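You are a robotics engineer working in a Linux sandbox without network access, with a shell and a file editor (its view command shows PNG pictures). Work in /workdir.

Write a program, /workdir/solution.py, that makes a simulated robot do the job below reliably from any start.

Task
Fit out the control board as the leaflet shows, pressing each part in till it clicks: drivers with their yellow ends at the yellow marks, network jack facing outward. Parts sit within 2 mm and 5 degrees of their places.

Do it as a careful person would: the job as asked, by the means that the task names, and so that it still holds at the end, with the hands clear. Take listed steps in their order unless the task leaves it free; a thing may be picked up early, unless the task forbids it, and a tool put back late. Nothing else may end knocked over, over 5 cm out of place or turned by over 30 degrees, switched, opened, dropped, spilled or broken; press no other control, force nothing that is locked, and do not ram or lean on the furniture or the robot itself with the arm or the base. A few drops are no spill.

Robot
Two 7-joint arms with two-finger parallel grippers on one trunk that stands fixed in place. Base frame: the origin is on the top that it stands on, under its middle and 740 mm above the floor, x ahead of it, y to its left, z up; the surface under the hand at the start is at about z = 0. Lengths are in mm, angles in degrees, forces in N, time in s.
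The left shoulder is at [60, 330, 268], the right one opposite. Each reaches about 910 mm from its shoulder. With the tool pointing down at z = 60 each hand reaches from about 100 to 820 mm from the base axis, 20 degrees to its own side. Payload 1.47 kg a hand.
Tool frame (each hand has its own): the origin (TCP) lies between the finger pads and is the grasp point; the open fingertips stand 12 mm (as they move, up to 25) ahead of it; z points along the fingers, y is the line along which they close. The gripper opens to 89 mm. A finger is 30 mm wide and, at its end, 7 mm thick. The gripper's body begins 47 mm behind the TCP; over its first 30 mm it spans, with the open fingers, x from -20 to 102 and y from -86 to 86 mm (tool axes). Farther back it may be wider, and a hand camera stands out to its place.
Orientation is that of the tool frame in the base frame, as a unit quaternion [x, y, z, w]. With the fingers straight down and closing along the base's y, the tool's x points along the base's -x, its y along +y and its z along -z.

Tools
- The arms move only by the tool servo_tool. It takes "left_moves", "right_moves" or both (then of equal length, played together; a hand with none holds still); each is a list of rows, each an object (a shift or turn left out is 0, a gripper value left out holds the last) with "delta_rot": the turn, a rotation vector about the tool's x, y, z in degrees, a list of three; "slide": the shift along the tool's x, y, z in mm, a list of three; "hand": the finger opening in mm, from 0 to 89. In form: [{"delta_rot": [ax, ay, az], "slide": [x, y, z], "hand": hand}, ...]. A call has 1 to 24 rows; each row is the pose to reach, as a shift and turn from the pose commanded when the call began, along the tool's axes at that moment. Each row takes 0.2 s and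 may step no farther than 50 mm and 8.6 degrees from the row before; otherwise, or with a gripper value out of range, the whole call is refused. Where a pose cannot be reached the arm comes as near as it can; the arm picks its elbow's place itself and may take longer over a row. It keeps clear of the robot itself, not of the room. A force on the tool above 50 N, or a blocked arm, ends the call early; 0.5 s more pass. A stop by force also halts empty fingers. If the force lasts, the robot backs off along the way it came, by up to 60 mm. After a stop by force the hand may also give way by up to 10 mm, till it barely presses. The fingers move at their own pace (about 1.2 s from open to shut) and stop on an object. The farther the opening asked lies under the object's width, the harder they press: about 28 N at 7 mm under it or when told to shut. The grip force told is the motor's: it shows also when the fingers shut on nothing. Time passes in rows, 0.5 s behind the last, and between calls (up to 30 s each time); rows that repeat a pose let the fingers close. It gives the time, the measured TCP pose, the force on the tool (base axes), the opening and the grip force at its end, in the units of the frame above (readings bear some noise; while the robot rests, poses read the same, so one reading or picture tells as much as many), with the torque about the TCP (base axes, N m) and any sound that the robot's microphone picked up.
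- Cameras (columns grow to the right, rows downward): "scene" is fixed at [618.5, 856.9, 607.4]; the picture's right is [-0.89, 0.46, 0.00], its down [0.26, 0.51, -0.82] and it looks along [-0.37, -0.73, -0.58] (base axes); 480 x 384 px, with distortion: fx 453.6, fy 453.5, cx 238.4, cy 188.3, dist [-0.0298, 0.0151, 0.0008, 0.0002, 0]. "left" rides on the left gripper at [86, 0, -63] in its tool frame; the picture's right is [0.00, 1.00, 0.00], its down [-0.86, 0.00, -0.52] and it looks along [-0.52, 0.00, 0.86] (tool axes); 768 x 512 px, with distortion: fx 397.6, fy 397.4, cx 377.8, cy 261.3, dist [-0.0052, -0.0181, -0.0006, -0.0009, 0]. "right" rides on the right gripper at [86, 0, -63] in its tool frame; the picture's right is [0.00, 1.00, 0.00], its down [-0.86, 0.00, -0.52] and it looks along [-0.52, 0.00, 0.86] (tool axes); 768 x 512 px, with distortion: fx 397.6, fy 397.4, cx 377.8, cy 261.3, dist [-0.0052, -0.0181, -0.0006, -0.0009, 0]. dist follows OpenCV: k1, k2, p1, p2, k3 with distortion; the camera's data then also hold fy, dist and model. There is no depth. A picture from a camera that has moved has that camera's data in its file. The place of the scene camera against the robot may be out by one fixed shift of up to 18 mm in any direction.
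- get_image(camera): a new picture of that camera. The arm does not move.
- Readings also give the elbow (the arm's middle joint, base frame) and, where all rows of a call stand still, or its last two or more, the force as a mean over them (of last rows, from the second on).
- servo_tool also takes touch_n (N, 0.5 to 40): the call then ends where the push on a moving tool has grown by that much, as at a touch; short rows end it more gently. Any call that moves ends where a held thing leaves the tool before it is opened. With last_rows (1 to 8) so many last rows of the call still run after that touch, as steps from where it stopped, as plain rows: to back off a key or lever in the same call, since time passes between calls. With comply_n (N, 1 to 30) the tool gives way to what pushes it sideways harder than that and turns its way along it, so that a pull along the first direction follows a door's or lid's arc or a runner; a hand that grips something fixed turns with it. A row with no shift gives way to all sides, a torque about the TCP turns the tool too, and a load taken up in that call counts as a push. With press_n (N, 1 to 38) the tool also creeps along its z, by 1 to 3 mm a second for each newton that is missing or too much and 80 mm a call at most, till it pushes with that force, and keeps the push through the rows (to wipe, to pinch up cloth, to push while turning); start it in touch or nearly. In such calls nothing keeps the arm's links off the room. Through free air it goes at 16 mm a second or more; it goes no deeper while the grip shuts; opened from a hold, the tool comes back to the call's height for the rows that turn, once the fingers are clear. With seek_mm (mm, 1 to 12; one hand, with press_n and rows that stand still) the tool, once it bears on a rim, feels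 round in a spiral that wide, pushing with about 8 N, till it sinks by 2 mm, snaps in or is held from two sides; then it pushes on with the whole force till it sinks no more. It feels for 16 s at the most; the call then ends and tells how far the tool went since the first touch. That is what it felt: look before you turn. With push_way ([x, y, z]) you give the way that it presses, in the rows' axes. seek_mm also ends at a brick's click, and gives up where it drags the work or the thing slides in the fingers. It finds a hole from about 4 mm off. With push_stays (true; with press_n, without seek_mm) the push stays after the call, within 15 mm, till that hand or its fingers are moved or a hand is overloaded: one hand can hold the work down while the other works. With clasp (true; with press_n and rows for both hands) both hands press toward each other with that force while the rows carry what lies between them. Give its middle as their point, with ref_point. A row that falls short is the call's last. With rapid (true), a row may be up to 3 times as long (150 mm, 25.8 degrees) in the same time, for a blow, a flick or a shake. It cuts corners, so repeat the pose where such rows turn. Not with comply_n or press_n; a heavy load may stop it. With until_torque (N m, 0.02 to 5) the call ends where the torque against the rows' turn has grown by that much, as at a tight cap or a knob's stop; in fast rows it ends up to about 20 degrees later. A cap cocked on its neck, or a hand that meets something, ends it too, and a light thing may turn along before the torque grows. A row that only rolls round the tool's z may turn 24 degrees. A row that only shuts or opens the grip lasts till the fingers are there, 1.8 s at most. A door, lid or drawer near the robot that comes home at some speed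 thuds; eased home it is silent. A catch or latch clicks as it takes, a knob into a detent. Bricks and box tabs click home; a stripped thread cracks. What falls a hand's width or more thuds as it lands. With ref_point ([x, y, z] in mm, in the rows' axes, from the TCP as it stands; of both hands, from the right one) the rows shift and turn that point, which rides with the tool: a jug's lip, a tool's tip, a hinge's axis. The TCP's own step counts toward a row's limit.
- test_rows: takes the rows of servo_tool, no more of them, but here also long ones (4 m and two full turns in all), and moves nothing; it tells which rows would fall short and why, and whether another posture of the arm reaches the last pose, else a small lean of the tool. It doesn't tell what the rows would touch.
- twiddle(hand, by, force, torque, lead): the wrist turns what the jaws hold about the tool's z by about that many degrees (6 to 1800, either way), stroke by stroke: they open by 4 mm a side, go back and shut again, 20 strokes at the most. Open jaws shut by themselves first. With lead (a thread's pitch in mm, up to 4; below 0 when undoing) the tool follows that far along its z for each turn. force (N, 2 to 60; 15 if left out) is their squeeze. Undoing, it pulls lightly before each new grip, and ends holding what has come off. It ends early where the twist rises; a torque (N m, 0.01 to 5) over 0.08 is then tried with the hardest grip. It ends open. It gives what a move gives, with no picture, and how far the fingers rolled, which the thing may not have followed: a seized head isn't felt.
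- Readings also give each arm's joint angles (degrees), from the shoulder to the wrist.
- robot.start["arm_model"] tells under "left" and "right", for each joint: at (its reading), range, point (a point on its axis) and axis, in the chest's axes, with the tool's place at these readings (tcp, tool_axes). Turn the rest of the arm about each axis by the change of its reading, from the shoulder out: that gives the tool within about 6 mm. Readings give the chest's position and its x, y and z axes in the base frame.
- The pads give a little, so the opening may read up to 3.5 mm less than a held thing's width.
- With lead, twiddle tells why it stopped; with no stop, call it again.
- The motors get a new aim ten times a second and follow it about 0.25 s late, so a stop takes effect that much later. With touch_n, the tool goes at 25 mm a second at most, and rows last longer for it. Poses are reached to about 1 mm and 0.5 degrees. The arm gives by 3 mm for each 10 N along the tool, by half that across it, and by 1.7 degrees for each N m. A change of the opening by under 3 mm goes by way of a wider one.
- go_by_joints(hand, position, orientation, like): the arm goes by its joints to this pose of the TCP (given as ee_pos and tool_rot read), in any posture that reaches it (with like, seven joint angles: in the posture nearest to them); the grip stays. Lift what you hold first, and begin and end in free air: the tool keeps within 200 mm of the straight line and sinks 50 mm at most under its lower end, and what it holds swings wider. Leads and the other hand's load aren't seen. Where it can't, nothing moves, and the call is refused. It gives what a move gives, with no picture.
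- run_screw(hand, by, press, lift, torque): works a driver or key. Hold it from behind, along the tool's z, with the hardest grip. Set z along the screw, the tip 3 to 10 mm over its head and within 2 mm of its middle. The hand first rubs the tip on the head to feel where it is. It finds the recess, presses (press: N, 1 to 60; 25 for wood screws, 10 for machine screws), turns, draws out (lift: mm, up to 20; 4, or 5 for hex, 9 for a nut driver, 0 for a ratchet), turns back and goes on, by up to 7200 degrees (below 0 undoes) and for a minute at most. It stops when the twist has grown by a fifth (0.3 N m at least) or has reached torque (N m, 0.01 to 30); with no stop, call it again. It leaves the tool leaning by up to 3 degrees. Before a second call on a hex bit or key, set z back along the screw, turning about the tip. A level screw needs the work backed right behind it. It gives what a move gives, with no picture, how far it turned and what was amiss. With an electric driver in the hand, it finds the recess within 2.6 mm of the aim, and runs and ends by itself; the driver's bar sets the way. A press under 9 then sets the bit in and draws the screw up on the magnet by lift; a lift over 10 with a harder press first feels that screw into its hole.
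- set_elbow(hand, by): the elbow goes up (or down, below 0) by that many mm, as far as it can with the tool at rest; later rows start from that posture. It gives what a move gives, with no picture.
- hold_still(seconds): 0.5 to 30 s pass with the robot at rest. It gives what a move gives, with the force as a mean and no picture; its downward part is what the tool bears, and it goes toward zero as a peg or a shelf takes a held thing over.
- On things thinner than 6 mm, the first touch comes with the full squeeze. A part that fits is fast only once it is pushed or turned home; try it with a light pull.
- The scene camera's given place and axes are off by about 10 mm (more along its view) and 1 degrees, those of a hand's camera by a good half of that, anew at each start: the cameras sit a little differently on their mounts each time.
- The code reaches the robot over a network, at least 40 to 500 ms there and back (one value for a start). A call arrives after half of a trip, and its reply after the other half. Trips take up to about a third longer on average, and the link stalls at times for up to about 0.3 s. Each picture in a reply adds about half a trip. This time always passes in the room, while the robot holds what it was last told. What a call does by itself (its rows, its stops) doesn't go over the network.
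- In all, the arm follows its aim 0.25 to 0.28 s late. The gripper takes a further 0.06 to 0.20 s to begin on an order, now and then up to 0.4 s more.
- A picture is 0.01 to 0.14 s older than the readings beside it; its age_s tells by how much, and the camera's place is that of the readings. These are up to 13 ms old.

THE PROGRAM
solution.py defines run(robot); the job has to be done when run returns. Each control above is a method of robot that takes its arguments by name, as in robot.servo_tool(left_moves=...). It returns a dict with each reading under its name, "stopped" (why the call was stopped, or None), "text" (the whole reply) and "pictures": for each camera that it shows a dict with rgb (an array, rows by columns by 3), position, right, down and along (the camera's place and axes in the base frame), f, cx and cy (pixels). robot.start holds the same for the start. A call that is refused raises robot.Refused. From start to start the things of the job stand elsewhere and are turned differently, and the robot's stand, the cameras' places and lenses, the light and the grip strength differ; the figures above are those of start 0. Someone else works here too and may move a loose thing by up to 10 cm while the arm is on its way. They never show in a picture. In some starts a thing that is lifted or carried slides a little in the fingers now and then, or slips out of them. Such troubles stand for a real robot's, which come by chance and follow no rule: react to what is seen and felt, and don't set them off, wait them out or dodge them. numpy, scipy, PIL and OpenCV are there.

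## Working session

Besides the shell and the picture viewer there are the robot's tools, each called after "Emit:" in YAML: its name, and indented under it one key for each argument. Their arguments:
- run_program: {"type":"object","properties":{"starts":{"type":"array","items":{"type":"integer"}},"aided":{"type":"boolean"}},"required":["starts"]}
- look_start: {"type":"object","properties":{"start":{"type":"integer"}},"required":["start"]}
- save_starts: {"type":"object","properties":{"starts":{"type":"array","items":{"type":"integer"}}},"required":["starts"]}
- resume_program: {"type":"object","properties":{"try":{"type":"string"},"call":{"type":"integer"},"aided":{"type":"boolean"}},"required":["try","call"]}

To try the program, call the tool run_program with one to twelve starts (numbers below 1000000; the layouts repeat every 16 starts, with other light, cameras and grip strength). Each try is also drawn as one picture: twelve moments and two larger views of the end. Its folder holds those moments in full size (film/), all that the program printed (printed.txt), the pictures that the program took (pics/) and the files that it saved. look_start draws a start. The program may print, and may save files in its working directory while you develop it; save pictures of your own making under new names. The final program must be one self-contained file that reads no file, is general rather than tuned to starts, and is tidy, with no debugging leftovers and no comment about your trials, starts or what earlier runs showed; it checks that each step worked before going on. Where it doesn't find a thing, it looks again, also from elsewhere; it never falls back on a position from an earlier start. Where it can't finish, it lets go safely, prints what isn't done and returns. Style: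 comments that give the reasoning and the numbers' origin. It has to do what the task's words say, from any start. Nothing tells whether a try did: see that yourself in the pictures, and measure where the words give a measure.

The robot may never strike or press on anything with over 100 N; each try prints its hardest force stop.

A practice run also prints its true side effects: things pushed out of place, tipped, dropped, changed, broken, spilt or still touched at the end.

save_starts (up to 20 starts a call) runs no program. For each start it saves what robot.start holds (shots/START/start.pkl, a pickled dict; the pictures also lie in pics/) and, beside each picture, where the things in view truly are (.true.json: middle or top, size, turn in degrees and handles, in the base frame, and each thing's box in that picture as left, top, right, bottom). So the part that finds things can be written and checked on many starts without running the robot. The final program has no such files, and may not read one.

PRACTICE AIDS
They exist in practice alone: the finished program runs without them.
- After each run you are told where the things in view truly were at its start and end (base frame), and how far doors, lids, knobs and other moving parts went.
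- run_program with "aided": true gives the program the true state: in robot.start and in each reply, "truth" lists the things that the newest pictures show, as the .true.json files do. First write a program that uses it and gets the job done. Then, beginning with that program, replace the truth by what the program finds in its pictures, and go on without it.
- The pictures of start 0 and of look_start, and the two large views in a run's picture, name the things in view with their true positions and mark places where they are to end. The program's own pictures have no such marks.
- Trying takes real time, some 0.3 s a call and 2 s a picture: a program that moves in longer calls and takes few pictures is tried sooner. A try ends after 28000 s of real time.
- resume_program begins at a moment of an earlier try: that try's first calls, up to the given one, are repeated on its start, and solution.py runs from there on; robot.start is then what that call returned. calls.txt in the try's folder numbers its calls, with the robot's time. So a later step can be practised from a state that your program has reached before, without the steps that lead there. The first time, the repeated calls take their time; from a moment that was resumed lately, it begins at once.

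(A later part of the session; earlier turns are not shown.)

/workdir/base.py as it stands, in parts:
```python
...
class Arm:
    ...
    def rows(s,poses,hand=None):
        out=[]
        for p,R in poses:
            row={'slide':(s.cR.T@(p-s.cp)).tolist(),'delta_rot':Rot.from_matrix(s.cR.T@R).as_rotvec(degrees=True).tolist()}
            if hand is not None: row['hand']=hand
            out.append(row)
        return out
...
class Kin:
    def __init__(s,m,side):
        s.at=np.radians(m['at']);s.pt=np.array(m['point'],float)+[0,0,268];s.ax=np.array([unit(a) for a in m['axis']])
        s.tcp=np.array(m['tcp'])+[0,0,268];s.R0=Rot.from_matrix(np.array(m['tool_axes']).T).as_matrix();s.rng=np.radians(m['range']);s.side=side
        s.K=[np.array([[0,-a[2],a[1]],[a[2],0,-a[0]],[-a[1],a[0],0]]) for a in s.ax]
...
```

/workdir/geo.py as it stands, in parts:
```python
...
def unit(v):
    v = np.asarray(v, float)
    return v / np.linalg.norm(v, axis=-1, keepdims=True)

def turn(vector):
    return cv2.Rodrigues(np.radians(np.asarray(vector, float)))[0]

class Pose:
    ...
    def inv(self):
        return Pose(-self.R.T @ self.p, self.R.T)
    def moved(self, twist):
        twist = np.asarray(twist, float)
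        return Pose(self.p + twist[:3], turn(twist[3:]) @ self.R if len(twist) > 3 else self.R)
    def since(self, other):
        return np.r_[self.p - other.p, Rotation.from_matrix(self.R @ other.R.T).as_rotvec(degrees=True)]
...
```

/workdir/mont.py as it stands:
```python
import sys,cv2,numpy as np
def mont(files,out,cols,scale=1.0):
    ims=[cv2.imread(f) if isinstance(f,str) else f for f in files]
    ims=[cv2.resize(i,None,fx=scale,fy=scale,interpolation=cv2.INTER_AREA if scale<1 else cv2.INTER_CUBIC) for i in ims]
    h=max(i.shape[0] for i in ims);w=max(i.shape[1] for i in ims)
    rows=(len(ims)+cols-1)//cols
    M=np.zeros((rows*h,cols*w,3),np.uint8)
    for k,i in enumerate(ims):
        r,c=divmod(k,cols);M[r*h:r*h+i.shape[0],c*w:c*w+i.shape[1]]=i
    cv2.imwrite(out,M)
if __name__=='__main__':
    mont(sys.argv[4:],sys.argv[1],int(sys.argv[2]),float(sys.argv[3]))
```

View /workdir/v/a.png

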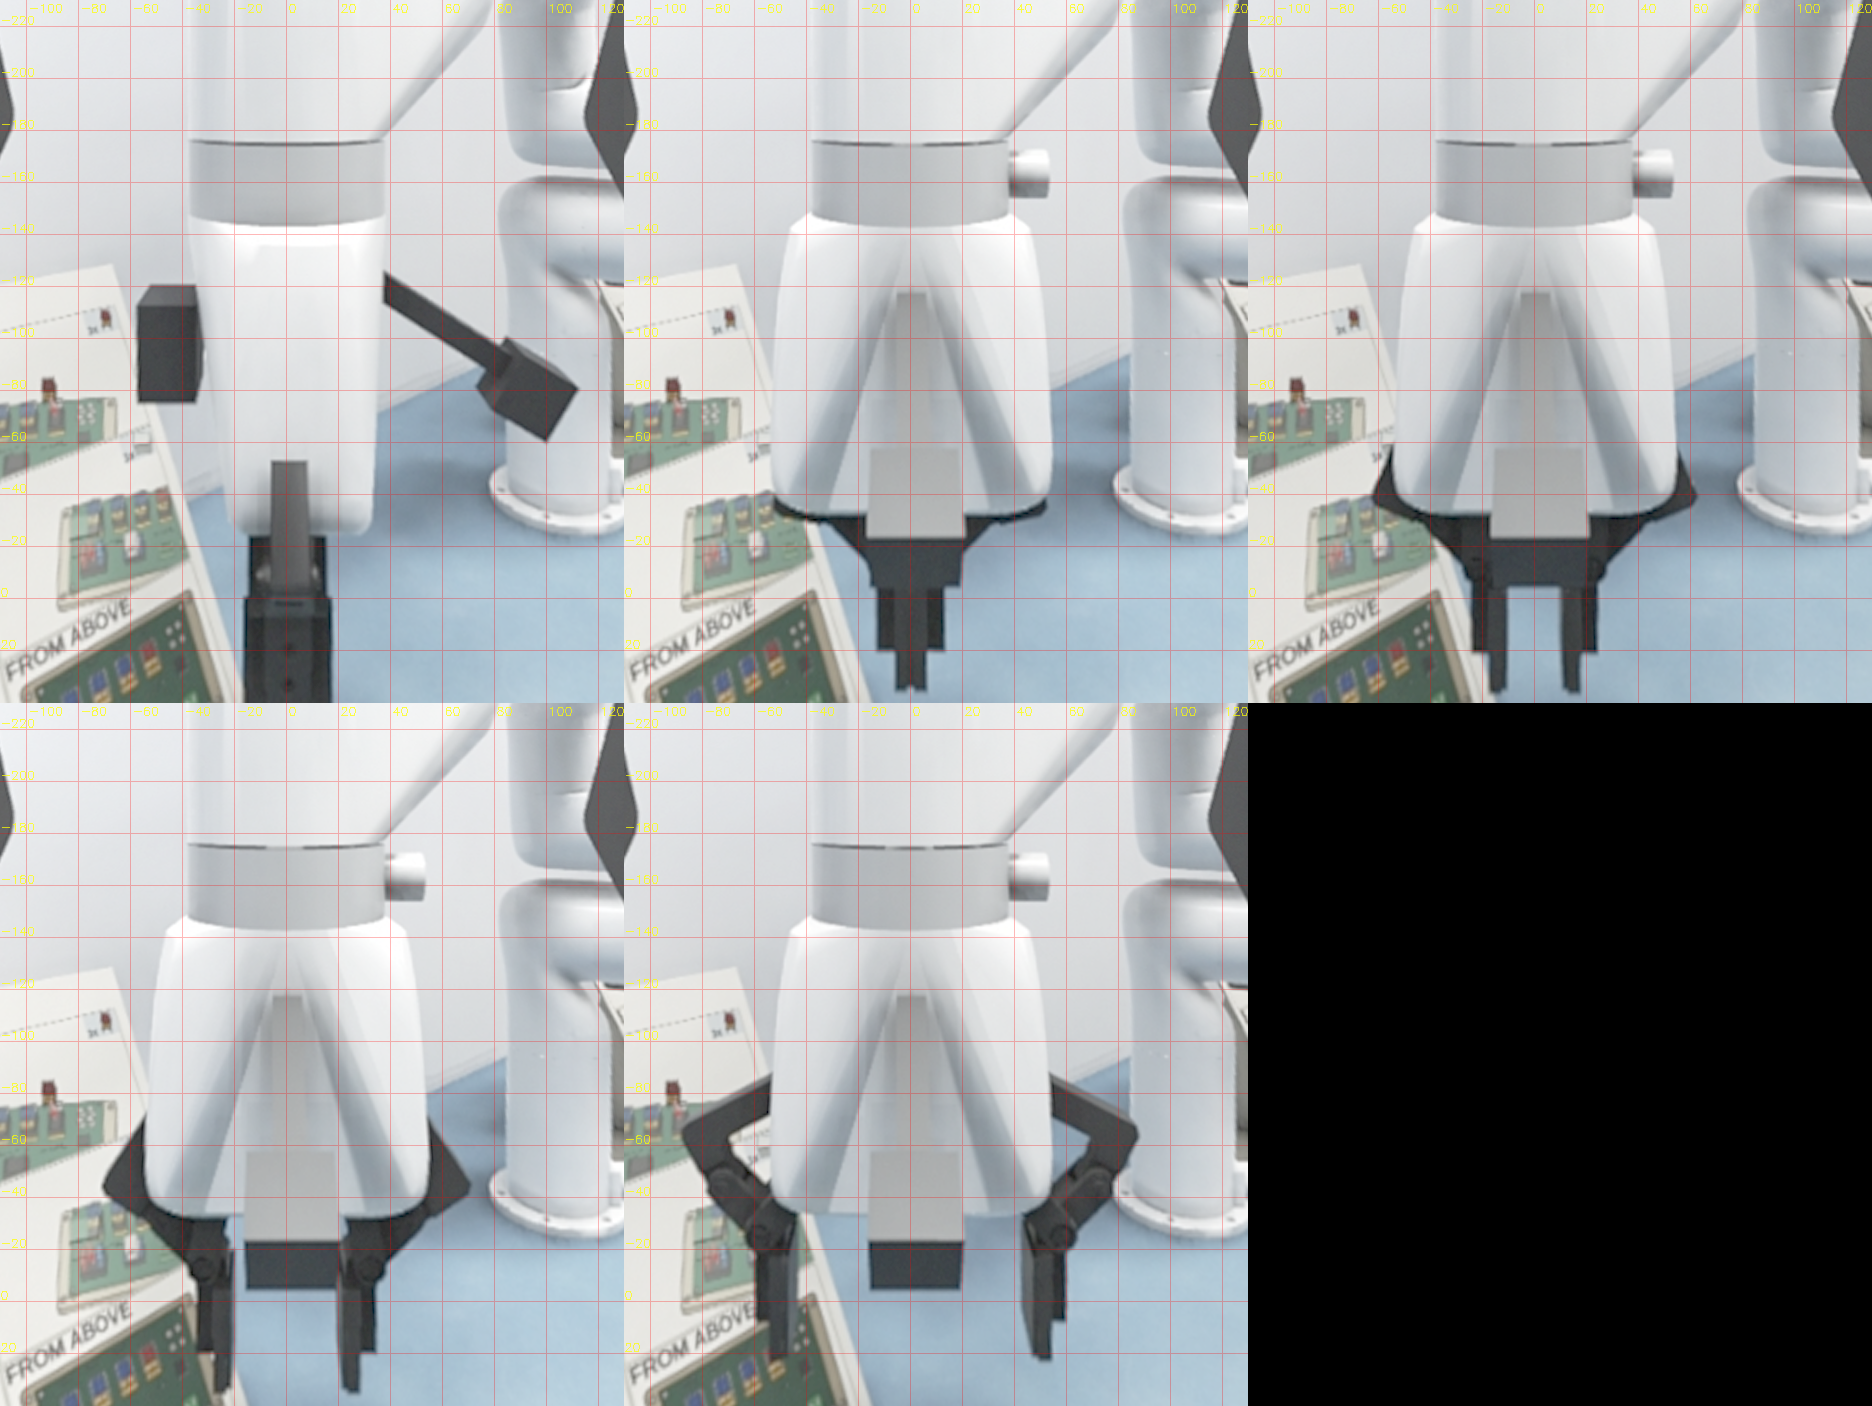

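```bash
cd /workdir; cat > t1.py <<'E'
import pickle,json,glob,numpy as np
from geo import *
np.set_printoptions(precision=0,suppress=True,linewidth=200)
for s in range(16):
    D=pickle.load(open(f'shots/{s}/start.pkl','rb'));T={}
    for f in glob.glob(f'shots/{s}/pics/*.true.json'):
        J=json.load(open(f));J=J if isinstance(J,list) else J.get('things',J)
        for t in J:T[(t['name'],tuple(t['centre']))]=t
    print(s,np.array(D['left_ee_pos']),np.array(D['right_ee_pos']),np.array(D['pictures']['scene']['position']),[(n[:9],np.array(c),t['yaw']) for (n,c),t in T.items() if 'leaflet' in n or 'rack' in n])
print(D.keys());print(list(T.values())[:3])
print({k:v for k,v in D['pictures']['left'].items() if k!='rgb'})
E
python t1.py; python mont.py v/a.png 4 1.0 $(for s in 0 1 2 3 4 5 6 7 8 9 10 11; do ls shots/$s/pics/*scene.png; done)
```

```text
0 [421. 483. 274.] [457.  70. 264.] [618. 857. 607.] [('control b', array([564.,  23., 133.]), -134.0)]
1 [379. 517. 322.] [388.  50. 320.] [ 588. 1269.  761.] [('control b', array([572.,   1., 133.]), -135.0), ('fuse rack', array([194.,  88.,   7.]), -135.0)]
2 [351. 536. 353.] [457.  76. 258.] [571. 918. 654.] [('control b', array([572.,   1., 133.]), -135.0), ('fuse rack', array([194.,  88.,   7.]), -135.0)]
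3 [397. 510. 270.] [463.  11. 274.] [ 240. 1338.  784.] [('control b', array([561., -27., 133.]), -135.0), ('fuse rack', array([194.,  88.,   7.]), -135.0)]
4 [352. 461. 350.] [455.  84. 282.] [484. 900. 724.] [('control b', array([559.,   6., 133.]), -134.0), ('fuse rack', array([240.,  76.,   7.]), -128.0)]
5 [421. 483. 280.] [507.  -2. 261.] [-156.  -90.  678.] [('control b', array([506., -64., 133.]), -135.0)]
6 [351. 536. 351.] [388.  53. 293.] [631. 864. 557.] [('control b', array([583.,  -2., 133.]), -136.0), ('fuse rack', array([194.,  88.,   7.]), -135.0)]
7 [360. 530. 328.] [390.  40. 284.] [ 462. 1021.  348.] [('control b', array([520., -37., 133.]), -138.0), ('fuse rack', array([124.,  18.,   7.]), -135.0)]
8 [333. 492. 353.] [387.  61. 283.] [577. 738. 841.] [('control b', array([565.,   4., 133.]), -134.0), ('fuse rack', array([194.,  88.,   7.]), -135.0)]
9 [376. 526. 261.] [463.  10. 330.] [-42. 122. 936.] [('control b', array([585.,  21., 133.]), -136.0), ('fuse rack', array([194.,  88.,   7.]), -135.0)]
10 [323. 457. 291.] [462.  35. 341.] [573. 884. 621.] [('control b', array([516., -42., 133.]), -139.0), ('fuse rack', array([194.,  88.,   7.]), -135.0)]
11 [456. 405. 284.] [386. -68. 332.] [333. 830. 574.] [('control b', array([510.,  31., 133.]), -134.0), ('fuse rack', array([124.,  18.,   7.]), -135.0)]
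12 [386. 512. 317.] [462.  27. 255.] [532. 882. 612.] [('control b', array([539., -35., 133.]), -133.0), ('fuse rack', array([194.,  88.,   7.]), -135.0)]
13 [344. 310. 353.] [453. -94. 258.] [-274.  119.  740.] [('control b', array([536., -31., 133.]), -136.0), ('fuse rack', array([124.,  18.,   7.]), -135.0)]
14 [442. 464. 268.] [385.  73. 345.] [583. 946. 573.] [('control b', array([537., -40., 133.]), -137.0), ('fuse rack', array([176., 108.,   7.]), -112.0)]
15 [365. 495. 350.] [390.  43. 288.] [501. 870. 702.] [('control b', array([539.,  15., 133.]), -132.0), ('fuse rack', array([194.,  88.,   7.]), -135.0)]
dict_keys(['stopped', 'text', 'time', 'left_ee_pos', 'left_tool_rot', 'left_ft_force', 'left_wrist_torque', 'left_grip_width', 'left_grasp_force', 'left_joint angles', 'left_elbow', 'right_ee_pos', 'right_tool_rot', 'right_ft_force', 'right_wrist_torque', 'right_grip_width', 'right_grasp_force', 'right_joint angles', 'right_elbow', 'chest position', 'chest axes', 'pictures', 'arm_model'])
[{'name': 'blue motor driver', 'centre': [629.0, 331.0, 11.0], 'size': [15.0, 20.0, 22.0], 'yaw': -104.0, 'tilt': 0, 'foot_top_z': [0.0, 22.0], 'box': [240, 320, 256, 344]}, {'name': 'blue motor driver', 'centre': [374.0, 414.0, 11.0], 'size': [15.0, 20.0, 22.0], 'yaw': 38.0, 'tilt': 0, 'foot_top_z': [0.0, 22.0], 'box': [277, 119, 303, 146]}, {'name': 'blue motor driver', 'centre': [529.0, 479.0, 11.0], 'size': [15.0, 20.0, 22.0], 'yaw': 3.0, 'tilt': 0, 'foot_top_z': [0.0, 22.0], 'box': [351, 257, 369, 278]}]
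{'position': array([279., 495., 413.]), 'right': array([0., 1., 0.]), 'down': array([ 1., -0.,  1.]), 'along': array([ 1., -0., -1.]), 'f': 397.6, 'cx': 377.8, 'cy': 261.3, 'fy': 397.4, 'dist': array([-0., -0., -0., -0.,  0.]), 'model': 'radial', 'age_s': 0.019}
```

View /workdir/v/a.png

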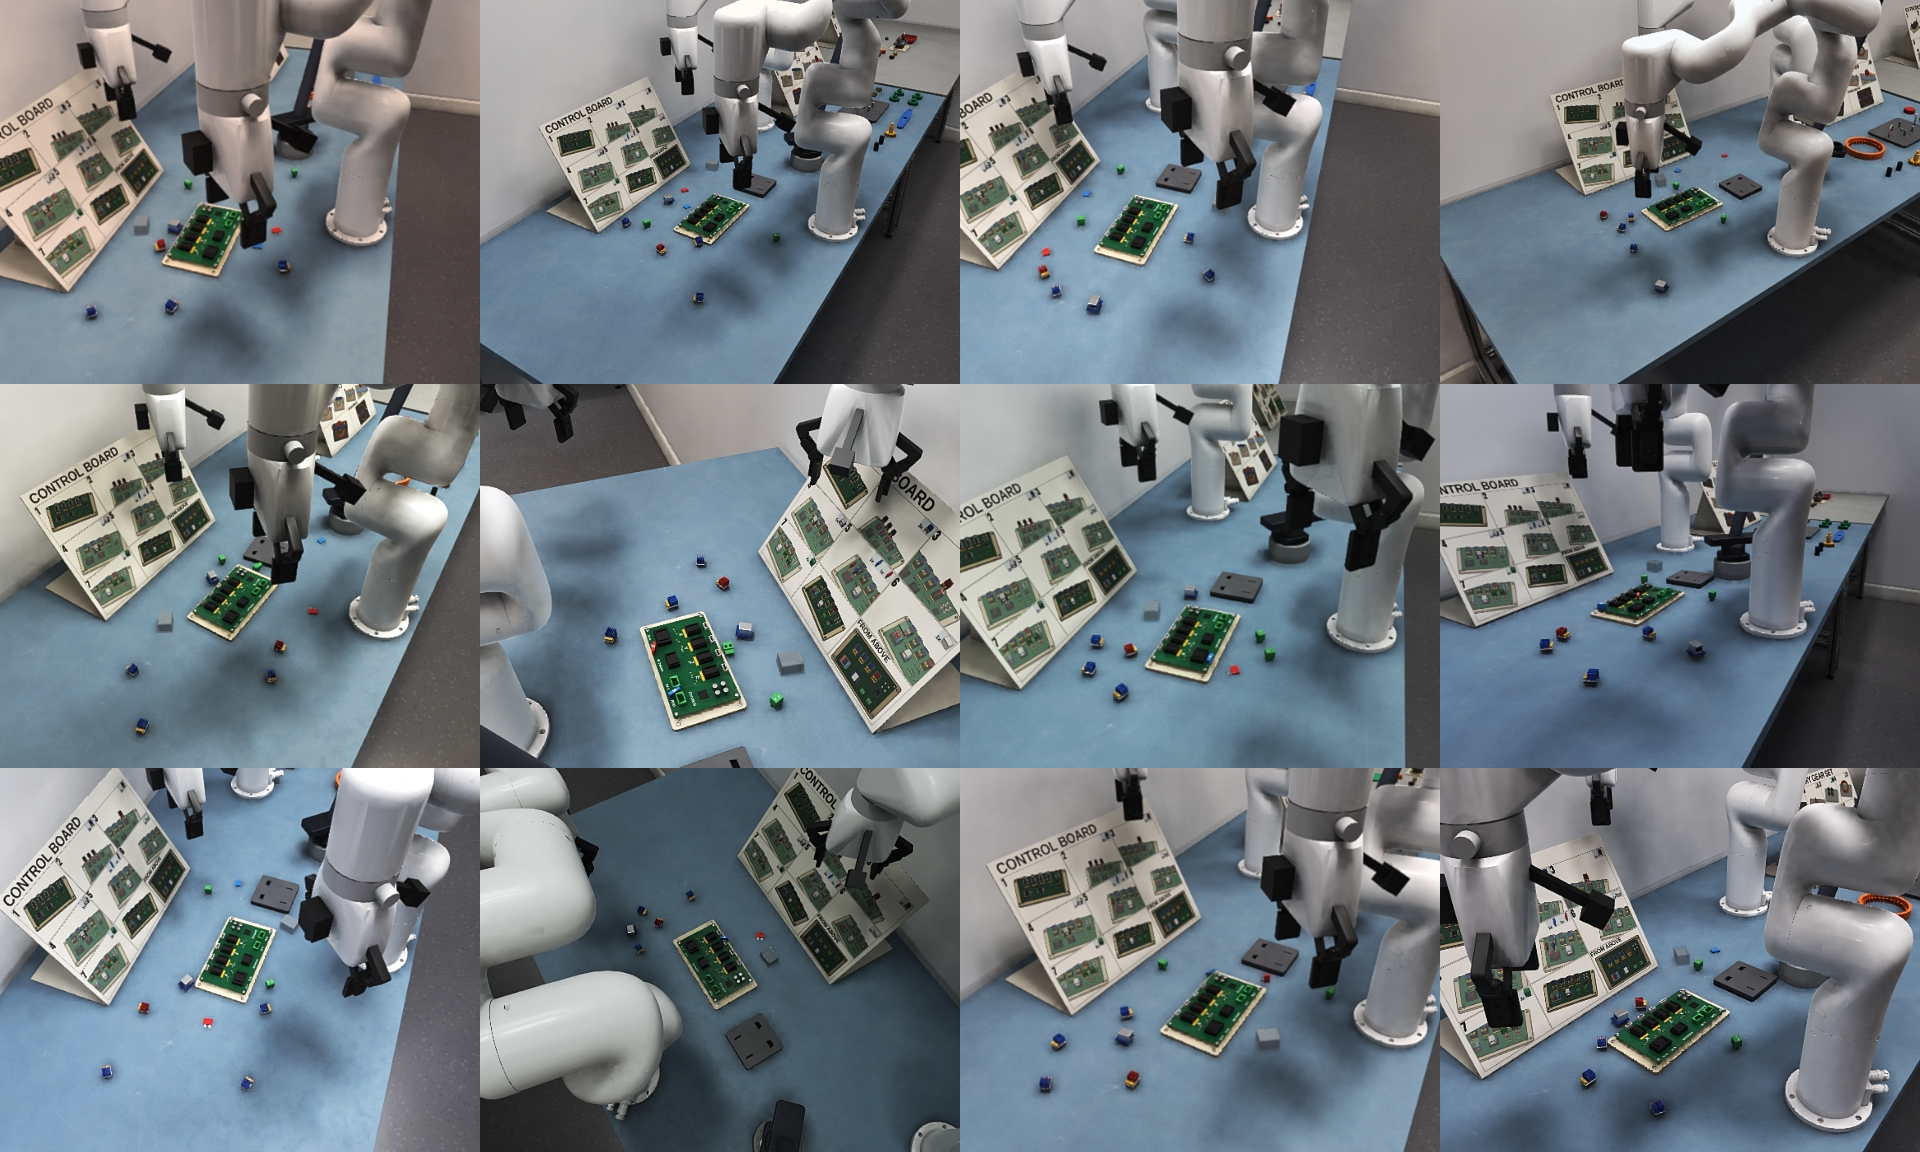

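```bash
mkdir -p /workdir/src; cd /workdir; cat > src/motion.py <<'E'
from geo import *
def facing(heading, pitch=0.0):
    return turn([0, 0, heading]) @ turn([0, -pitch, 0]) @ np.diag([-1.0, 1.0, -1.0])

def block(x0, x1, y0, y1, z0, z1, radius=0.0):
    lo, hi = np.array([x0, y0, z0], float), np.array([x1, y1, z1], float)
    return np.r_[(lo + hi) / 2, np.eye(3).ravel(), np.abs(hi - lo) / 2, radius]

def rod(a, b, radius):
    a, b = np.asarray(a, float), np.asarray(b, float)
    axes = np.linalg.svd([b - a])[2]
    return np.r_[(a + b) / 2, axes.ravel(), np.linalg.norm(b - a) / 2, 0, 0, radius]

def carried(solids, R, p):
    solids = np.asarray(solids, float).reshape(-1, 16)
    Rt = np.swapaxes(R, -1, -2)
    out = np.empty(Rt.shape[:-2] + solids.shape)
    out[..., :3] = solids[:, :3] @ Rt + np.asarray(p)[..., None, :]
    out[..., 3:12] = (solids[:, 3:12].reshape(-1, 3) @ Rt).reshape(out.shape[:-1] + (9,))
    out[..., 12:] = solids[:, 12:]
    return out

def clearance(movers, others, enough=30.0):
    """movers (n,k,16), others (m,16) or (n,m,16)"""
    others = np.broadcast_to(others, (len(movers),) + others.shape[-2:])
    size = np.linalg.norm(movers[..., 12:15], axis=-1) + movers[..., 15]
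    apart = movers[:, :, None, :3] - others[:, None, :, :3]
    local = np.einsum('nmij,nkmj->nkmi', others[..., 3:12].reshape(others.shape[:2] + (3, 3)), apart)
    rough = np.linalg.norm(np.maximum(np.abs(local) - others[:, None, :, 12:15], 0), axis=-1) - others[:, None, :, 15] - size[:, :, None]
    n, k, m = np.nonzero(rough < enough)
    a, b, d = movers[n, k], others[n, m], apart[n, k, m]
    A, B = a[:, 3:12].reshape(-1, 3, 3), b[:, 3:12].reshape(-1, 3, 3)
    toward = np.einsum('pi,pij->pj', local[n, k, m] - np.clip(local[n, k, m], -b[:, 12:15], b[:, 12:15]), B)
    back = np.einsum('pij,pj->pi', A, d)
    back = np.einsum('pi,pij->pj', back - np.clip(back, -a[:, 12:15], a[:, 12:15]), A)
    axes = np.concatenate([A, B, np.cross(A[:, :, None], B[:, None]).reshape(-1, 9, 3), toward[:, None], back[:, None]], 1)
    length = np.linalg.norm(axes, axis=-1)
    room = np.abs(axes @ d[:, :, None]) - np.abs(axes @ A.transpose(0, 2, 1)) @ a[:, 12:15, None] - np.abs(axes @ B.transpose(0, 2, 1)) @ b[:, 12:15, None]
    gap = np.where(length > 1e-4, room[..., 0] / np.maximum(length, 1e-4), -np.inf).max(1) - a[:, 15] - b[:, 15]
    least = np.full(len(movers), enough)
    np.minimum.at(least, n, gap)
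    return least

def tip(opening):
    return np.sqrt(55 ** 2 - (opening / 2 - 8) ** 2) - 29.8

def finger_boxes(opening):
    w, t = opening / 2, tip(opening)
    return [(-15.5, 15.5, *sorted((s * w, s * (w + thick))), t - back, t - front) for s in (-1, 1)
            for front, back, thick in ((0, 5, 8), (5, 14, 10.5), (14, 38, 13))]

def hand_solids(opening):
    w, t = opening / 2, tip(opening)
    links = [rod((0, s * (w + 12), t - 40), (0, s * (w + 32), t - 68), 14) for s in (-1, 1)]
    return np.array([block(*b) for b in finger_boxes(opening)] + links + [
        block(-22, 22, -38, 38, -165, -62, 16), block(-55, -33, -20, 20, -125, -80, 3),
        block(72, 108, -19, 19, -105, -62, 3), rod((35, 0, -122), (85, 0, -92), 10)])

class Chain:
    def __init__(self, model, chest):
        self.at = np.radians(model['at'])
        self.limits = np.radians(model['range']).T + np.radians([[5], [-5]])
        self.points, self.axes = np.array(model['point']) + chest, unit(model['axis'])
        self.tool = Pose(np.array(model['tcp']) + chest, Rotation.from_matrix(np.array(model['tool_axes']).T).as_matrix())
        self.K = np.array([np.cross(np.eye(3), a) for a in self.axes])
        P, A = self.points, self.axes
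        foot = P[0] * [1, 1, 0]
        self.column = np.array([rod(foot, P[0], 52), block(foot[0] - 45, foot[0] + 45, foot[1] - 45, foot[1] + 45, -20, -8, 22)])
        self.links = [(1, rod(P[1] - 50 * A[1], P[1] + 50 * A[1], 58)), (2, rod(P[1], P[2], 58)),
                      (3, rod(P[3] - 50 * A[3], P[3] + 50 * A[3], 58)), (3, rod(P[3], P[4], 70)),
                      (5, rod(P[5] - 45 * A[5], P[5] + 45 * A[5], 50)), (5, rod(P[6] - 30 * A[6], P[6] - 105 * A[6], 48))]

    def frames(self, q):
        R, p, out = np.tile(np.eye(3), (len(q), 1, 1)), np.zeros((len(q), 3)), []
        for d, K, point in zip((q - self.at).T, self.K, self.points):
            step = np.eye(3) + np.sin(d)[:, None, None] * K + (1 - np.cos(d))[:, None, None] * (K @ K)
            on_axis = R @ point + p
            R = R @ step
            p = on_axis - R @ point
            out.append((R, p))
        return out + [(R @ self.tool.R, R @ self.tool.p + p)]

    def poses(self, q):
        return [Pose(p, R) for R, p in zip(*self.frames(np.atleast_2d(q))[-1])]

    def solve(self, poses, seed=None):
        goal_p, goal_R = np.array([g.p for g in poses]), np.array([g.R for g in poses])
        if seed is None:
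            wrist = goal_p - 215 * goal_R[:, :, 2] - self.points[0]
            q = np.tile([0, 0, 0, 1.7, 0, 1.4, 0], (len(poses), 1))
            q[:, 0] = np.arctan2(wrist[:, 1], wrist[:, 0]) * self.axes[0, 2]
        else:
            q = np.array(np.broadcast_to(seed, (len(poses), 7)))
        todo = np.arange(len(q))
        for _ in range(30):
            frames = self.frames(q[todo])
            R, p = frames[-1]
            miss = np.c_[(goal_p[todo] - p) / 300, Rotation.from_matrix(goal_R[todo] @ R.transpose(0, 2, 1)).as_rotvec()]
            axes = np.stack([F @ a for (F, _), a in zip(frames, self.axes)], 1)
            points = np.stack([F @ a + t for (F, t), a in zip(frames, self.points)], 1)
            J = np.concatenate([np.cross(axes, p[:, None] - points) / 300, axes], 2)
            J[:, 2] = 0
            step = np.linalg.solve(J @ J.transpose(0, 2, 1) + 1e-3 * np.eye(7), J @ miss[:, :, None])[..., 0]
            new = q[todo] + step / np.maximum(1, np.abs(step[:, :6]).max(1, keepdims=True) / 0.5)
            new[:, :6] = np.clip(new[:, :6], *self.limits[:, :6])
            q[todo] = new
            todo = todo[np.abs(miss).max(1) > 1e-3]
            if not len(todo):
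                break
        if seed is None:
            q[:, 6] = (q[:, 6] + np.pi) % (2 * np.pi) - np.pi
        q[todo] = np.nan
        q[(np.abs(q[:, 6]) > self.limits[1, 6]) | (q[:, 3] < np.radians(35))] = np.nan
        return q

    def solids(self, q, hand):
        frames = self.frames(np.atleast_2d(q))
        return np.concatenate([carried(s, *frames[k]) for k, s in self.links] + [carried(hand, *frames[-1])], 1)

class Trouble(Exception):
    pass

class Arm:
    def __init__(self, robot, side, room):
        self.robot, self.side, self.room = robot, side, room
        self.chain = Chain(robot.start['arm_model'][side], np.array(robot.start['chest position']))
        self.read(robot.start)
        self.aim = self.pose
        self.load = np.zeros((0, 16))
        self.other = None

    def read(self, reply):
        get = lambda name: np.array(reply[f'{self.side}_{name}'], float)
        self.pose = Pose(get('ee_pos'), Rotation.from_quat(get('tool_rot')).as_matrix())
        self.q, self.force, self.opening = np.radians(get('joint angles')), get('ft_force'), float(get('grip_width'))
        self.reply = reply

    def hand(self, opening=None):
        return np.vstack([hand_solids(self.opening if opening is None else opening), self.load])

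    def body(self):
        return np.vstack([self.chain.column, self.chain.solids(self.q, self.hand())[0]])

    def room_for(self, q, hand=None, obstacles=None):
        q = np.atleast_2d(q)
        gaps, ok = np.full(len(q), -np.inf), np.isfinite(q[:, 0])
        if ok.any():
            if obstacles is None:
                obstacles = np.vstack([self.room(), self.other.body()])
            solids = self.chain.solids(q[ok], self.hand() if hand is None else hand)
            own = np.concatenate([solids[:, :2], np.tile(self.chain.column, (len(solids), 1, 1))], 1)
            gaps[ok] = np.minimum(clearance(solids, obstacles), clearance(solids[:, 4:], own))
        return gaps

    def send(self, poses, opening=None, **options):
        for first in range(0, len(poses), 24):
            batch, rows = poses[first:first + 24], []
            for pose in batch:
                step = self.aim.inv() * pose
                rows.append({'slide': step.p.tolist(), 'delta_rot': step.since(Pose())[3:].tolist()})
                if opening is not None:
                    rows[-1]['hand'] = float(opening)
            reply = self.robot.servo_tool(**{f'{self.side}_moves': rows}, **options)
            self.read(reply)
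            self.aim = self.pose if reply['stopped'] else batch[-1]
            if reply['stopped']:
                break
        return reply

    def line(self, goal, step=40.0, **options):
        change = goal.since(self.aim)
        n = int(max(1, np.ceil(np.linalg.norm(change[:3]) / step), np.ceil(np.linalg.norm(change[3:]) / 8)))
        return self.send([self.aim.moved(change * k / n) for k in range(1, n + 1)], **options)

    def settle(self, goal, within=0.35):
        self.line(goal)
        for _ in range(6):
            miss = self.pose.since(goal)
            if np.linalg.norm(miss[:3]) < within and np.linalg.norm(miss[3:]) < 0.4:
                break
            self.aim = self.aim.moved(0.6 * miss)
            self.send([goal, goal])

    def grip(self, opening):
        self.send([self.aim] * 2, opening)

    def between(self, a, b, mm, degrees):
        poses = self.chain.poses(np.linspace(a, b, 9))
        steps = np.array([v.since(u) for u, v in zip(poses, poses[1:])])
        n = 8 * max(np.linalg.norm(steps[:, :3], axis=1).max() / mm, np.linalg.norm(steps[:, 3:], axis=1).max() / degrees)
        return np.linspace(a, b, int(n) + 2)

    def route(self, goal):
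        obstacles = np.vstack([self.room(), self.other.body()])
        need = min(8.0, self.room_for([self.q, goal], obstacles=obstacles).min() - 1.0)
        free = lambda a, b: self.room_for(self.between(a, b, 15, 6), obstacles=obstacles).min() > need
        if free(self.q, goal):
            return [goal]
        nodes = [self.q, goal]
        for q in (self.q, goal):
            pose = self.chain.poses(q)[0]
            inward = unit((self.chain.points[0] - pose.p) * [1, 1, 0])
            nodes += list(self.chain.solve([pose.moved(inward * back + [0, 0, up]) for up, back in ((40, 0), (120, 0), (240, 0), (120, 100), (240, 150))], q))
        for base in (self.q[0], goal[0], (self.q[0] + goal[0]) / 2):
            for roll in (self.q[6], goal[6]):
                for shoulder, elbow in ((-30, 115), (-10, 80), (-45, 95)):
                    nodes.append(np.r_[base, np.radians([shoulder, 0, elbow, 0, 180 - elbow - shoulder]), roll])
        nodes = np.array(nodes)
        nodes = nodes[(self.room_for(nodes, obstacles=obstacles) > need) | (np.arange(len(nodes)) < 2)]
        cost = np.linalg.norm((nodes[:, None] - nodes) * [1, 1, 1, 1, .5, .5, .3], axis=2) + 0.2
        checked = set()
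        while True:
            total, before = dijkstra(cost, indices=0, return_predecessors=True)
            if np.isinf(total[1]):
                raise Trouble(f'the {self.side} arm finds no clear way')
            way = [1]
            while way[0]:
                way.insert(0, before[way[0]])
            for leg in zip(way, way[1:]):
                if leg not in checked and not free(*nodes[list(leg)]):
                    cost[leg] = cost[leg[::-1]] = np.inf
                    break
                checked.add(leg)
            else:
                return list(nodes[way[1:]])

    def travel(self, goal):
        q = self.q
        for corner in self.route(goal):
            poses = self.chain.poses(self.between(q, corner, 42, 7.5)[1:])
            reply = self.send(poses)
            miss = self.pose.since(poses[-1])
            if reply['stopped'] or np.linalg.norm(miss[:3]) > 8:
                raise Trouble(f'the {self.side} arm stopped on its way {miss} {reply["stopped"]}')
            q = corner
from scipy.sparse.csgraph import dijkstra
E
cat > t1.py <<'E'
import sys,pickle,time;sys.path.insert(0,'src')
from motion import *
np.set_printoptions(precision=1,suppress=True,linewidth=200)
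class Rb: start=pickle.load(open('shots/0/start.pkl','rb'))
room=lambda:np.array([block(-2000,2000,-2000,2000,-100,0)])
L=Arm(Rb,'left',room);R=Arm(Rb,'right',room);L.other=R;R.other=L
for A in (L,R):
    t=time.time();P=[Pose([353,219,100],facing(h)) for h in range(-180,180,30)]
    q=A.chain.solve(P);print(time.time()-t);print(np.degrees(q));t=time.time();print(A.room_for(q),time.time()-t)
    t=time.time();print(np.degrees(A.route(A.chain.solve([Pose([300,A.chain.points[0,1]*1.3,100],facing(30))])[0])),time.time()-t)
for r in range(150,330,15):
    q=L.chain.solve([Pose([60+r,330,z],facing(h)) for z in (30,120) for h in (0,90,160)]);print(r,L.room_for(q),np.degrees(q[0]))
E
python t1.py
```

```text
0.009125709533691406
[[  20.7  -17.8    0.   158.5   -0.    39.2   20.7]
 [  20.7  -17.8    0.   158.5   -0.    39.2   50.7]
 [  20.7  -17.8    0.   158.5   -0.    39.2   80.7]
 [  20.7  -17.8    0.   158.5   -0.    39.2  110.8]
 [  20.8  -17.8    0.   158.5   -0.    39.2  140.8]
 [   nan    nan    nan    nan    nan    nan    nan]
 [  20.8  -17.7    0.   158.5   -0.    39.2 -159.2]
 [  20.7  -17.7    0.   158.5   -0.    39.2 -129.2]
 [  20.7  -17.7    0.   158.5   -0.    39.2  -99.3]
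 [  20.7  -17.7    0.   158.5   -0.    39.2  -69.3]
 [  20.7  -17.7    0.   158.5   -0.    39.2  -39.3]
 [  20.7  -17.8    0.   158.5   -0.    39.2   -9.3]]
[ 30.  30.  30.  30.  30. -inf  30.  30.  30.  30.  30.  30.] 0.00206756591796875
numpy/linalg/_linalg.py:2431: RuntimeWarning: invalid value encountered in det
  r = _umath_linalg.det(a, signature=signature)
Traceback (most recent call last):
  File "/workdir/t1.py", line 10, in <module>
    t=time.time();print(np.degrees(A.route(A.chain.solve([Pose([300,A.chain.points[0,1]*1.3,100],facing(30))])[0])),time.time()-t)
                                   ~~~~~~~^^^^^^^^^^^^^^^^^^^^^^^^^^^^^^^^^^^^^^^^^^^^^^^^^^^^^^^^^^^^^^^^^^^^^^^^
  File "/workdir/src/motion.py", line 197, in route
    if free(self.q, goal):
       ~~~~^^^^^^^^^^^^^^
  File "/workdir/src/motion.py", line 196, in <lambda>
    free = lambda a, b: self.room_for(self.between(a, b, 15, 6), obstacles=obstacles).min() > need
                                      ~~~~~~~~~~~~^^^^^^^^^^^^^
  File "/workdir/src/motion.py", line 189, in between
    steps = np.array([v.since(u) for u, v in zip(poses, poses[1:])])
                      ~~~~~~~^^^
  File "/workdir/geo.py", line 25, in since
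    return np.r_[self.p - other.p, Rotation.from_matrix(self.R @ other.R.T).as_rotvec(degrees=True)]
                                   ~~~~~~~~~~~~~~~~~~~~^^^^^^^^^^^^^^^^^^^^
  File "scipy/spatial/transform/_rotation.pyx", line 1159, in scipy.spatial.transform._rotation.Rotation.from_matrix
numpy.linalg.LinAlgError: SVD did not converge
```

```bash
cd /workdir; sed -i 's/facing(30))/facing(80))/' t1.py; sed -i 's/np.radians(35))\]/np.radians(32))]/' src/motion.py; python t1.py | tail -32
```

```text
 [  20.7  -17.7    0.   158.5   -0.    39.2  -69.3]
 [  20.7  -17.7    0.   158.5   -0.    39.2  -39.3]
 [  20.7  -17.8    0.   158.5   -0.    39.2   -9.3]]
[ 30.  30.  30.  30.  30. -inf  30.  30.  30.  30.  30.  30.] 0.001882314682006836
[[ -22.4  -30.8    0.   168.3   -0.    42.6 -122.4]] 0.007285118103027344
0.0020418167114257812
[[  61.9   36.9    0.    86.5   -0.    56.6   61.9]
 [  61.9   36.9    0.    86.5   -0.    56.6   31.9]
 [  61.9   36.9    0.    86.5   -0.    56.6    1.9]
 [  61.9   36.9    0.    86.6   -0.    56.6  -28.1]
 [  61.9   36.9    0.    86.6   -0.    56.6  -58.1]
 [  61.9   36.9    0.    86.6   -0.    56.5  -88.1]
 [  61.9   36.9    0.    86.6   -0.    56.5 -118.1]
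 [  61.9   36.9    0.    86.6   -0.    56.5 -148.1]
 [   nan    nan    nan    nan    nan    nan    nan]
 [  61.9   36.9    0.    86.6   -0.    56.5  151.9]
 [  61.9   36.9    0.    86.6   -0.    56.6  121.9]
 [  61.9   36.9    0.    86.5   -0.    56.6   91.9]]
[ 30.  30.  30.  30.  30.  30.  30.  30. -inf  30.  30.  30.] 0.0016484260559082031
[[-22.4 -30.8   0.  168.2   0.   42.6  77.6]] 0.008487939834594727
150 [-inf -inf -inf -inf -inf -inf] [nan nan nan nan nan nan nan]
165 [-inf -inf -inf -inf -inf -inf] [nan nan nan nan nan nan nan]
180 [-inf -inf -inf -inf -inf -inf] [nan nan nan nan nan nan nan]
195 [-inf -inf -inf -inf -inf -inf] [nan nan nan nan nan nan nan]
210 [-inf -inf -inf -inf  30.  30.] [nan nan nan nan nan nan nan]
225 [-inf -inf -inf -inf  30.  30.] [nan nan nan nan nan nan nan]
240 [-inf 18.6 18.6 -inf 30.  30. ] [nan nan nan nan nan nan nan]
255 [-inf 18.6 18.6 -inf 30.  30. ] [nan nan nan nan nan nan nan]
270 [-inf 18.6 18.6 -inf 30.  30. ] [nan nan nan nan nan nan nan]
285 [-inf 18.6 18.6 -inf 30.  30. ] [nan nan nan nan nan nan nan]
300 [-inf 18.6 18.6 -inf 30.  30. ] [nan nan nan nan nan nan nan]
315 [-inf 18.6 18.6 -inf 30.  30. ] [nan nan nan nan nan nan nan]
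```

```bash
cd /workdir; cat > src/ex2.py <<'E'
from motion import *
import pickle
np.set_printoptions(precision=1,suppress=True,linewidth=200)
LOG=[]
def snap(A,tag):
    r=A.robot.get_image(camera=A.side);LOG.append(dict(tag=tag,side=A.side,pic=dict(r['pictures'][A.side]),truth=r.get('truth'),prev={k:v for k,v in A.reply.items() if k!='pictures'},other={k:v for k,v in A.other.reply.items() if k!='pictures'}));return r
def dump(robot):pickle.dump(dict(log=LOG,model=robot.start['arm_model']),open('log.pkl','wb'))
def extra(r):return [l for l in r['text'].split('\n') if not l.startswith(('left_','right_','time','chest','stops so'))]
def truth(A,name):
    r=A.robot.get_image(camera=A.side);print('   T',[(t['name'],t['centre'],t['yaw'],t['tilt'],t['foot_top_z']) for t in r['truth'] if name in t['name']])
def go(A,pose):
    q=A.chain.solve([pose])[0];g=A.room_for(q)[0]
    if g<0:print('cannot',A.side,pose,g);return False
    A.travel(q);print('  go',A.side,np.degrees(q),np.degrees(A.q-q),A.pose.since(pose)[:3],A.reply['time']);return True
CAM=np.array([86.,0,-63]);AL=unit([-0.518,0,0.8554])
def lookpose(t,h,p,d):
    R=facing(h,p);return Pose(np.array(t)-R@AL*d-R@CAM,R)
def look(A,t,h,p,d,tag):
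    if go(A,lookpose(t,h,p,d)):A.send([A.aim]);snap(A,tag)
def probe(A,n,step=.8,lim=25):
    for i in range(n):
        g=A.aim.moved([0,0,-step]);r=A.send([g]*3);print('  p',A.aim.p[2].round(1),A.pose.p,A.force,np.array(r[A.side+'_wrist_torque'])*100,extra(r))
        if A.force[2]>lim or r['stopped']:break
def setup(robot,leaf,B):
    Lf=Pose([*leaf[:2],0],turn([0,0,leaf[2]]))
    S=np.vstack([[block(-2000,2000,-2000,2000,-100,0)],carried([block(-102,102,-58,58,-16,10),block(-900,900,400,500,0,1500)],B.R,B.p),
      carried([block(-210,210,-97,97,0,80),block(-210,210,-60,97,0,170),block(-210,210,-15,97,0,265)],Lf.R,Lf.p),[block(-80,70,-70,70,0,130),rod((-20,0,100),(-200,0,800),30)]])
    room=lambda:S
    L=Arm(robot,'left',room);R=Arm(robot,'right',room);L.other=R;R.other=L;return L,R
def meet(G,T,rel,back=40,dbg=False):
    # rel: taker tool in giver tool
    sg=1 if G.side=='right' else -1
    c=[Pose([x,y,z],facing(sg*h,p)@turn([0,0,r])) for x,y,z in ((330,100,170),(300,40,200),(380,160,170)) for h in (50,70,90,110) for p in (30,45,60) for r in range(0,360,30)]
    qg=G.chain.solve(c);qt=T.chain.solve([g*rel for g in c]);qb=T.chain.solve([g*rel*Pose([0,0,-back]) for g in c])
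    ob=G.room();s=np.minimum(np.minimum(G.room_for(qg,obstacles=ob),T.room_for(qt,obstacles=ob)),T.room_for(qb,obstacles=ob))
    ok=np.flatnonzero(s>15);cost=np.abs(qg[ok,4])+np.abs(qt[ok,4])+.3*(np.abs(qg[ok,6])+np.abs(qt[ok,6]))+np.abs(qg[ok,5]-1.5)+np.abs(qt[ok,5]-1.5)
    for k in ok[np.argsort(cost)][:4]:
        print(len(ok),c[k].p,c[k].R[:,2],np.degrees(qg[k]),np.degrees(qt[k]),clearance(G.chain.solids(qg[k],hand_solids(18.5)),T.chain.solids(qt[k],hand_solids(12))[0]))
    k=ok[cost.argmin()];return c[k],qg[k],qb[k]
PARK={'left':Pose([330,560,300],facing(-90)),'right':Pose([300,-200,380],facing(-30))}
E
cat > solution.py <<'E'
import sys; sys.path[:0]=['/workdir','/workdir/src']
from ex2 import *
def run(robot):
  try:
    B=Pose([353.6,219.6,15.6],turn([0,0,-135]))
    L,R=setup(robot,(564,23,-134),B)
    R.line(R.aim.moved([0,0,90]));go(L,PARK['left'])
    for h,p,d in ((150,0,450),(-170,10,400)):look(R,[20,0,100],h,p,d,'pole')
    for h,p in ((-100,0),(-30,0),(-150,-25),(170,0)):look(R,[466,129,13],h,p,170,'cover')
    for h,p in ((135,-20),(-135,-20),(-45,0)):look(R,B([-58,-28,9]),h,p,165,'holder')
    F=Pose([269.68,278.35,2.4],turn([0,0,57])@turn([0,90,0]))
    g=F([0,0,-2.5]);g[2]=26.2;G=Pose(g,facing(57))
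    go(R,G.moved([0,0,50]));R.grip(28);R.settle(G.moved([0,0,8]));R.line(G,4);R.grip(0);rel=R.pose.inv()*F;print(R.opening);snap(R,'held')
    R.line(R.aim.moved([0,0,60]))
    best=None
    T=Pose([0,0,38.3],facing(90));P,qg,qb=meet(R,L,rel*T)
    R.travel(qg);R.settle(P);Fw=R.pose*rel;snap(R,'held');truth(R,'fuse');print(Fw([0,0,9.5]),np.degrees(R.q))
    L.grip(13);L.travel(qb);print(np.degrees(L.q));snap(L,'T');L.settle(Fw*T*Pose([0,0,-10]));snap(L,'T');snap(R,'G')
    r=L.line(Fw*T,3,touch_n=4);print((Fw*T).inv()*L.pose,extra(r));snap(L,'T');snap(R,'G')
    L.grip(0);print(L.opening,L.force,R.force);snap(L,'T');R.grip(28);L.line(L.aim*Pose([0,0,-25]),10);snap(L,'T');snap(R,'G');truth(L,'fuse')
    R.line(R.aim*Pose([0,0,-40]));snap(R,'G');go(R,PARK['right'])
    S=B*Pose([-48.2,-28,9.1])*T
    go(L,S.moved([0,0,40]));L.settle(S.moved([0,0,3]));snap(L,'hover');print(B.inv()(L.pose.p))
    L.line(L.aim.moved([0,0,-2]));probe(L,18,.8,20)
    snap(L,'in');truth(L,'fuse')
    L.line(L.aim.moved([0,0,3]));L.grip(10);L.line(L.aim.moved([0,0,40]));snap(L,'out');truth(L,'fuse');go(L,PARK['left'])
    for name,c,yaw,seat,zt,w,gy in (('network',(405,165),220,(-8,-26),13,16,90),('terminal',(323,33),110,(34,-34),11,16,90),('cover',(466,129),66,(-58,-28),14,28,0)):
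        P=Pose([*c,0],turn([0,0,yaw]));T=Pose([0,0,zt+25],facing(gy))
        if min(R.room_for(R.chain.solve([P*T,B*Pose([*seat,20])*T])))<0:T=Pose([0,0,zt+25],facing(gy+180))
        if not go(R,(P*T).moved([0,0,50])):continue
        R.grip(w+9);R.settle((P*T).moved([0,0,15]));snap(R,'pre');R.line(P*T,5,touch_n=5);R.grip(0);print(name,R.opening);snap(R,'held');R.line(R.aim.moved([0,0,50]))
        S=B*Pose([*seat,9 if name!='cover' else 22])*T
        if not go(R,S.moved([0,0,35])):continue
        R.settle(S.moved([0,0,3]));snap(R,'hover');R.line(R.aim.moved([0,0,-2]));probe(R,18,.8 if name!='cover' else 1.6,20);snap(R,'in');truth(R,name)
        R.line(R.aim.moved([0,0,3]));R.grip(w+6);R.line(R.aim.moved([0,0,50]));snap(R,'out');truth(R,name)
  finally:dump(robot)
E
```

```text
(no output)
```

Emit:
run_program:
  starts: [0]
  aided: true

```text
start 0: the program ran to its end; ended at 331 s after 245 calls; force stops 0; side effects: none; picture: runs/009_start0/film.png
truly, at the start (base frame, mm): blue motor driver middle [485.0, 362.0, 11.0], turned -51.0 degrees; blue motor driver middle [264.0, 372.0, 11.0], turned -111.0 degrees; blue motor driver middle [612.0, 310.0, 11.0], turned -2.0 degrees; red motor driver middle [453.0, 208.0, 11.0], turned 85.0 degrees; network module middle [405.0, 165.0, 12.0], turned 40.0 degrees; red fuse middle [218.0, 269.0, 2.0], turned -104.0 degrees; blue fuse middle [274.0, 286.0, 2.0], turned 57.0 degrees; fuse cover middle [466.0, 129.0, 13.0], turned 66.0 degrees; terminal block middle [72.0, 107.0, 11.0], turned -111.0 degrees; terminal block middle [323.0, 33.0, 11.0], turned 110.0 degrees; control board leaflet middle [564.0, 23.0, 133.0], turned -134.0 degrees
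truly, at the end (base frame, mm): blue motor driver middle [485.0, 362.0, 11.0], turned -51.0 degrees; blue motor driver middle [264.0, 372.0, 11.0], turned -111.0 degrees; blue motor driver middle [612.0, 310.0, 11.0], turned -2.0 degrees; red motor driver middle [453.0, 208.0, 11.0], turned 85.0 degrees; network module middle [341.0, 243.0, 30.0], turned 45.0 degrees; red fuse middle [218.0, 269.0, 2.0], turned -104.0 degrees; blue fuse middle [368.0, 273.0, 28.0], turned -135.0 degrees; fuse cover middle [520.0, 177.0, 13.0], turned 59.0 degrees; terminal block middle [72.0, 107.0, 11.0], turned -111.0 degrees; terminal block middle [305.0, 219.0, 28.0], turned -135.0 degrees; fuse rack middle [194.0, 88.0, 7.0], turned -135.0 degrees; control board leaflet middle [564.0, 23.0, 133.0], turned -134.0 degrees
6.7  40.8  -1.5 -35.5   5.7  14.3] [-0.9 -0.  -1.2] 290.2
  p 76.0 [374.8 280.3  76.3] [-0.4  0.3 -0.1] [ 2. -2.  4.] ["right joints allow a turn about the tool's z of: [350.0, -30.0]"]
  p 74.4 [374.8 280.2  74.5] [0.5 0.6 0.2] [ 4. -2.  1.] ["right joints allow a turn about the tool's z of: [350.0, -30.0]"]
  p 72.8 [374.8 279.9  73.4] [-0.1  0.3 -0.3] [ 4.  2. -1.] ["right joints allow a turn about the tool's z of: [350.0, -30.0]"]
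  p 71.2 [374.9 280.1  71.3] [ 0.5 -0.8 -0.2] [1. 3. 1.] ["right joints allow a turn about the tool's z of: [350.0, -30.0]"]
  p 69.6 [374.7 280.3  70.4] [-1.  -0.4  1. ] [ 0.  1. -2.] ["right joints allow a turn about the tool's z of: [350.0, -30.0]"]
  p 68.0 [374.8 280.2  68.5] [-0.8  0.8 -0.9] [-2. -4. -2.] ["right joints allow a turn about the tool's z of: [350.0, -30.0]"]
  p 66.4 [374.8 280.2  66.3] [ 0.4 -0.4 -0.1] [-2.  4. -3.] ["right joints allow a turn about the tool's z of: [350.0, -30.0]"]
  p 64.8 [374.7 280.2  65.3] [-0.3  0.9 -0.7] [ 2.  2. -1.] ["right joints allow a turn about the tool's z of: [350.0, -30.0]"]
  p 63.2 [374.6 280.3  63.4] [-0.2  0.3 -0.2] [ 1. -1. -3.] ["right joints allow a turn about the tool's z of: [350.0, -30.0]"]
  p 61.6 [374.6 280.2  62.4] [ 0.  -0.2  0.6] [ 0. -3.  0.] ["right joints allow a turn about the tool's z of: [350.0, -30.0]"]
  p 60.0 [374.8 280.5  62.3] [0.7 0.  3.4] [-5.  3. -1.] ["right joints allow a turn about the tool's z of: [350.0, -30.0]"]
  p 58.4 [375.  281.   62.2] [ 0.5 -1.3  3.8] [-4.  7.  2.] ["right joints allow a turn about the tool's z of: [350.0, -30.0]"]
  p 56.8 [375.  281.   62.2] [-0.6 -1.7  6.7] [-9. 10. -1.] ["right joints allow a turn about the tool's z of: [350.0, -30.0]"]
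  p 55.2 [375.4 281.5  62. ] [-2.  -1.1  8.8] [-14.   7.   4.] ["right joints allow a turn about the tool's z of: [350.0, -30.0]"]
  p 53.6 [375.9 281.7  62.1] [-2.  -2.2 11.2] [-15.  13.   1.] ["right joints allow a turn about the tool's z of: [350.0, -30.0]"]
  p 52.0 [376.1 281.8  62.1] [-0.8 -1.9 11.6] [-12.   9.   3.] ["right joints allow a turn about the tool's z of: [350.0, -30.0]"]
  p 50.4 [376.5 282.3  61.9] [ 1.1 -4.  13.7] [-21.  14.   3.] ["right joints allow a turn about the tool's z of: [350.0, -30.0]"]
  p 48.8 [376.5 282.3  61.8] [-0.4 -2.8 15.8] [-20.  16.   4.] ["right joints allow a turn about the tool's z of: [350.0, -30.0]"]
   T [('fuse cover', [520.0, 177.0, 13.0], 59.0, 0, [0.0, 26.0])]
   T [('fuse cover', [520.0, 177.0, 13.0], 59.0, 0, [0.0, 26.0])]
```

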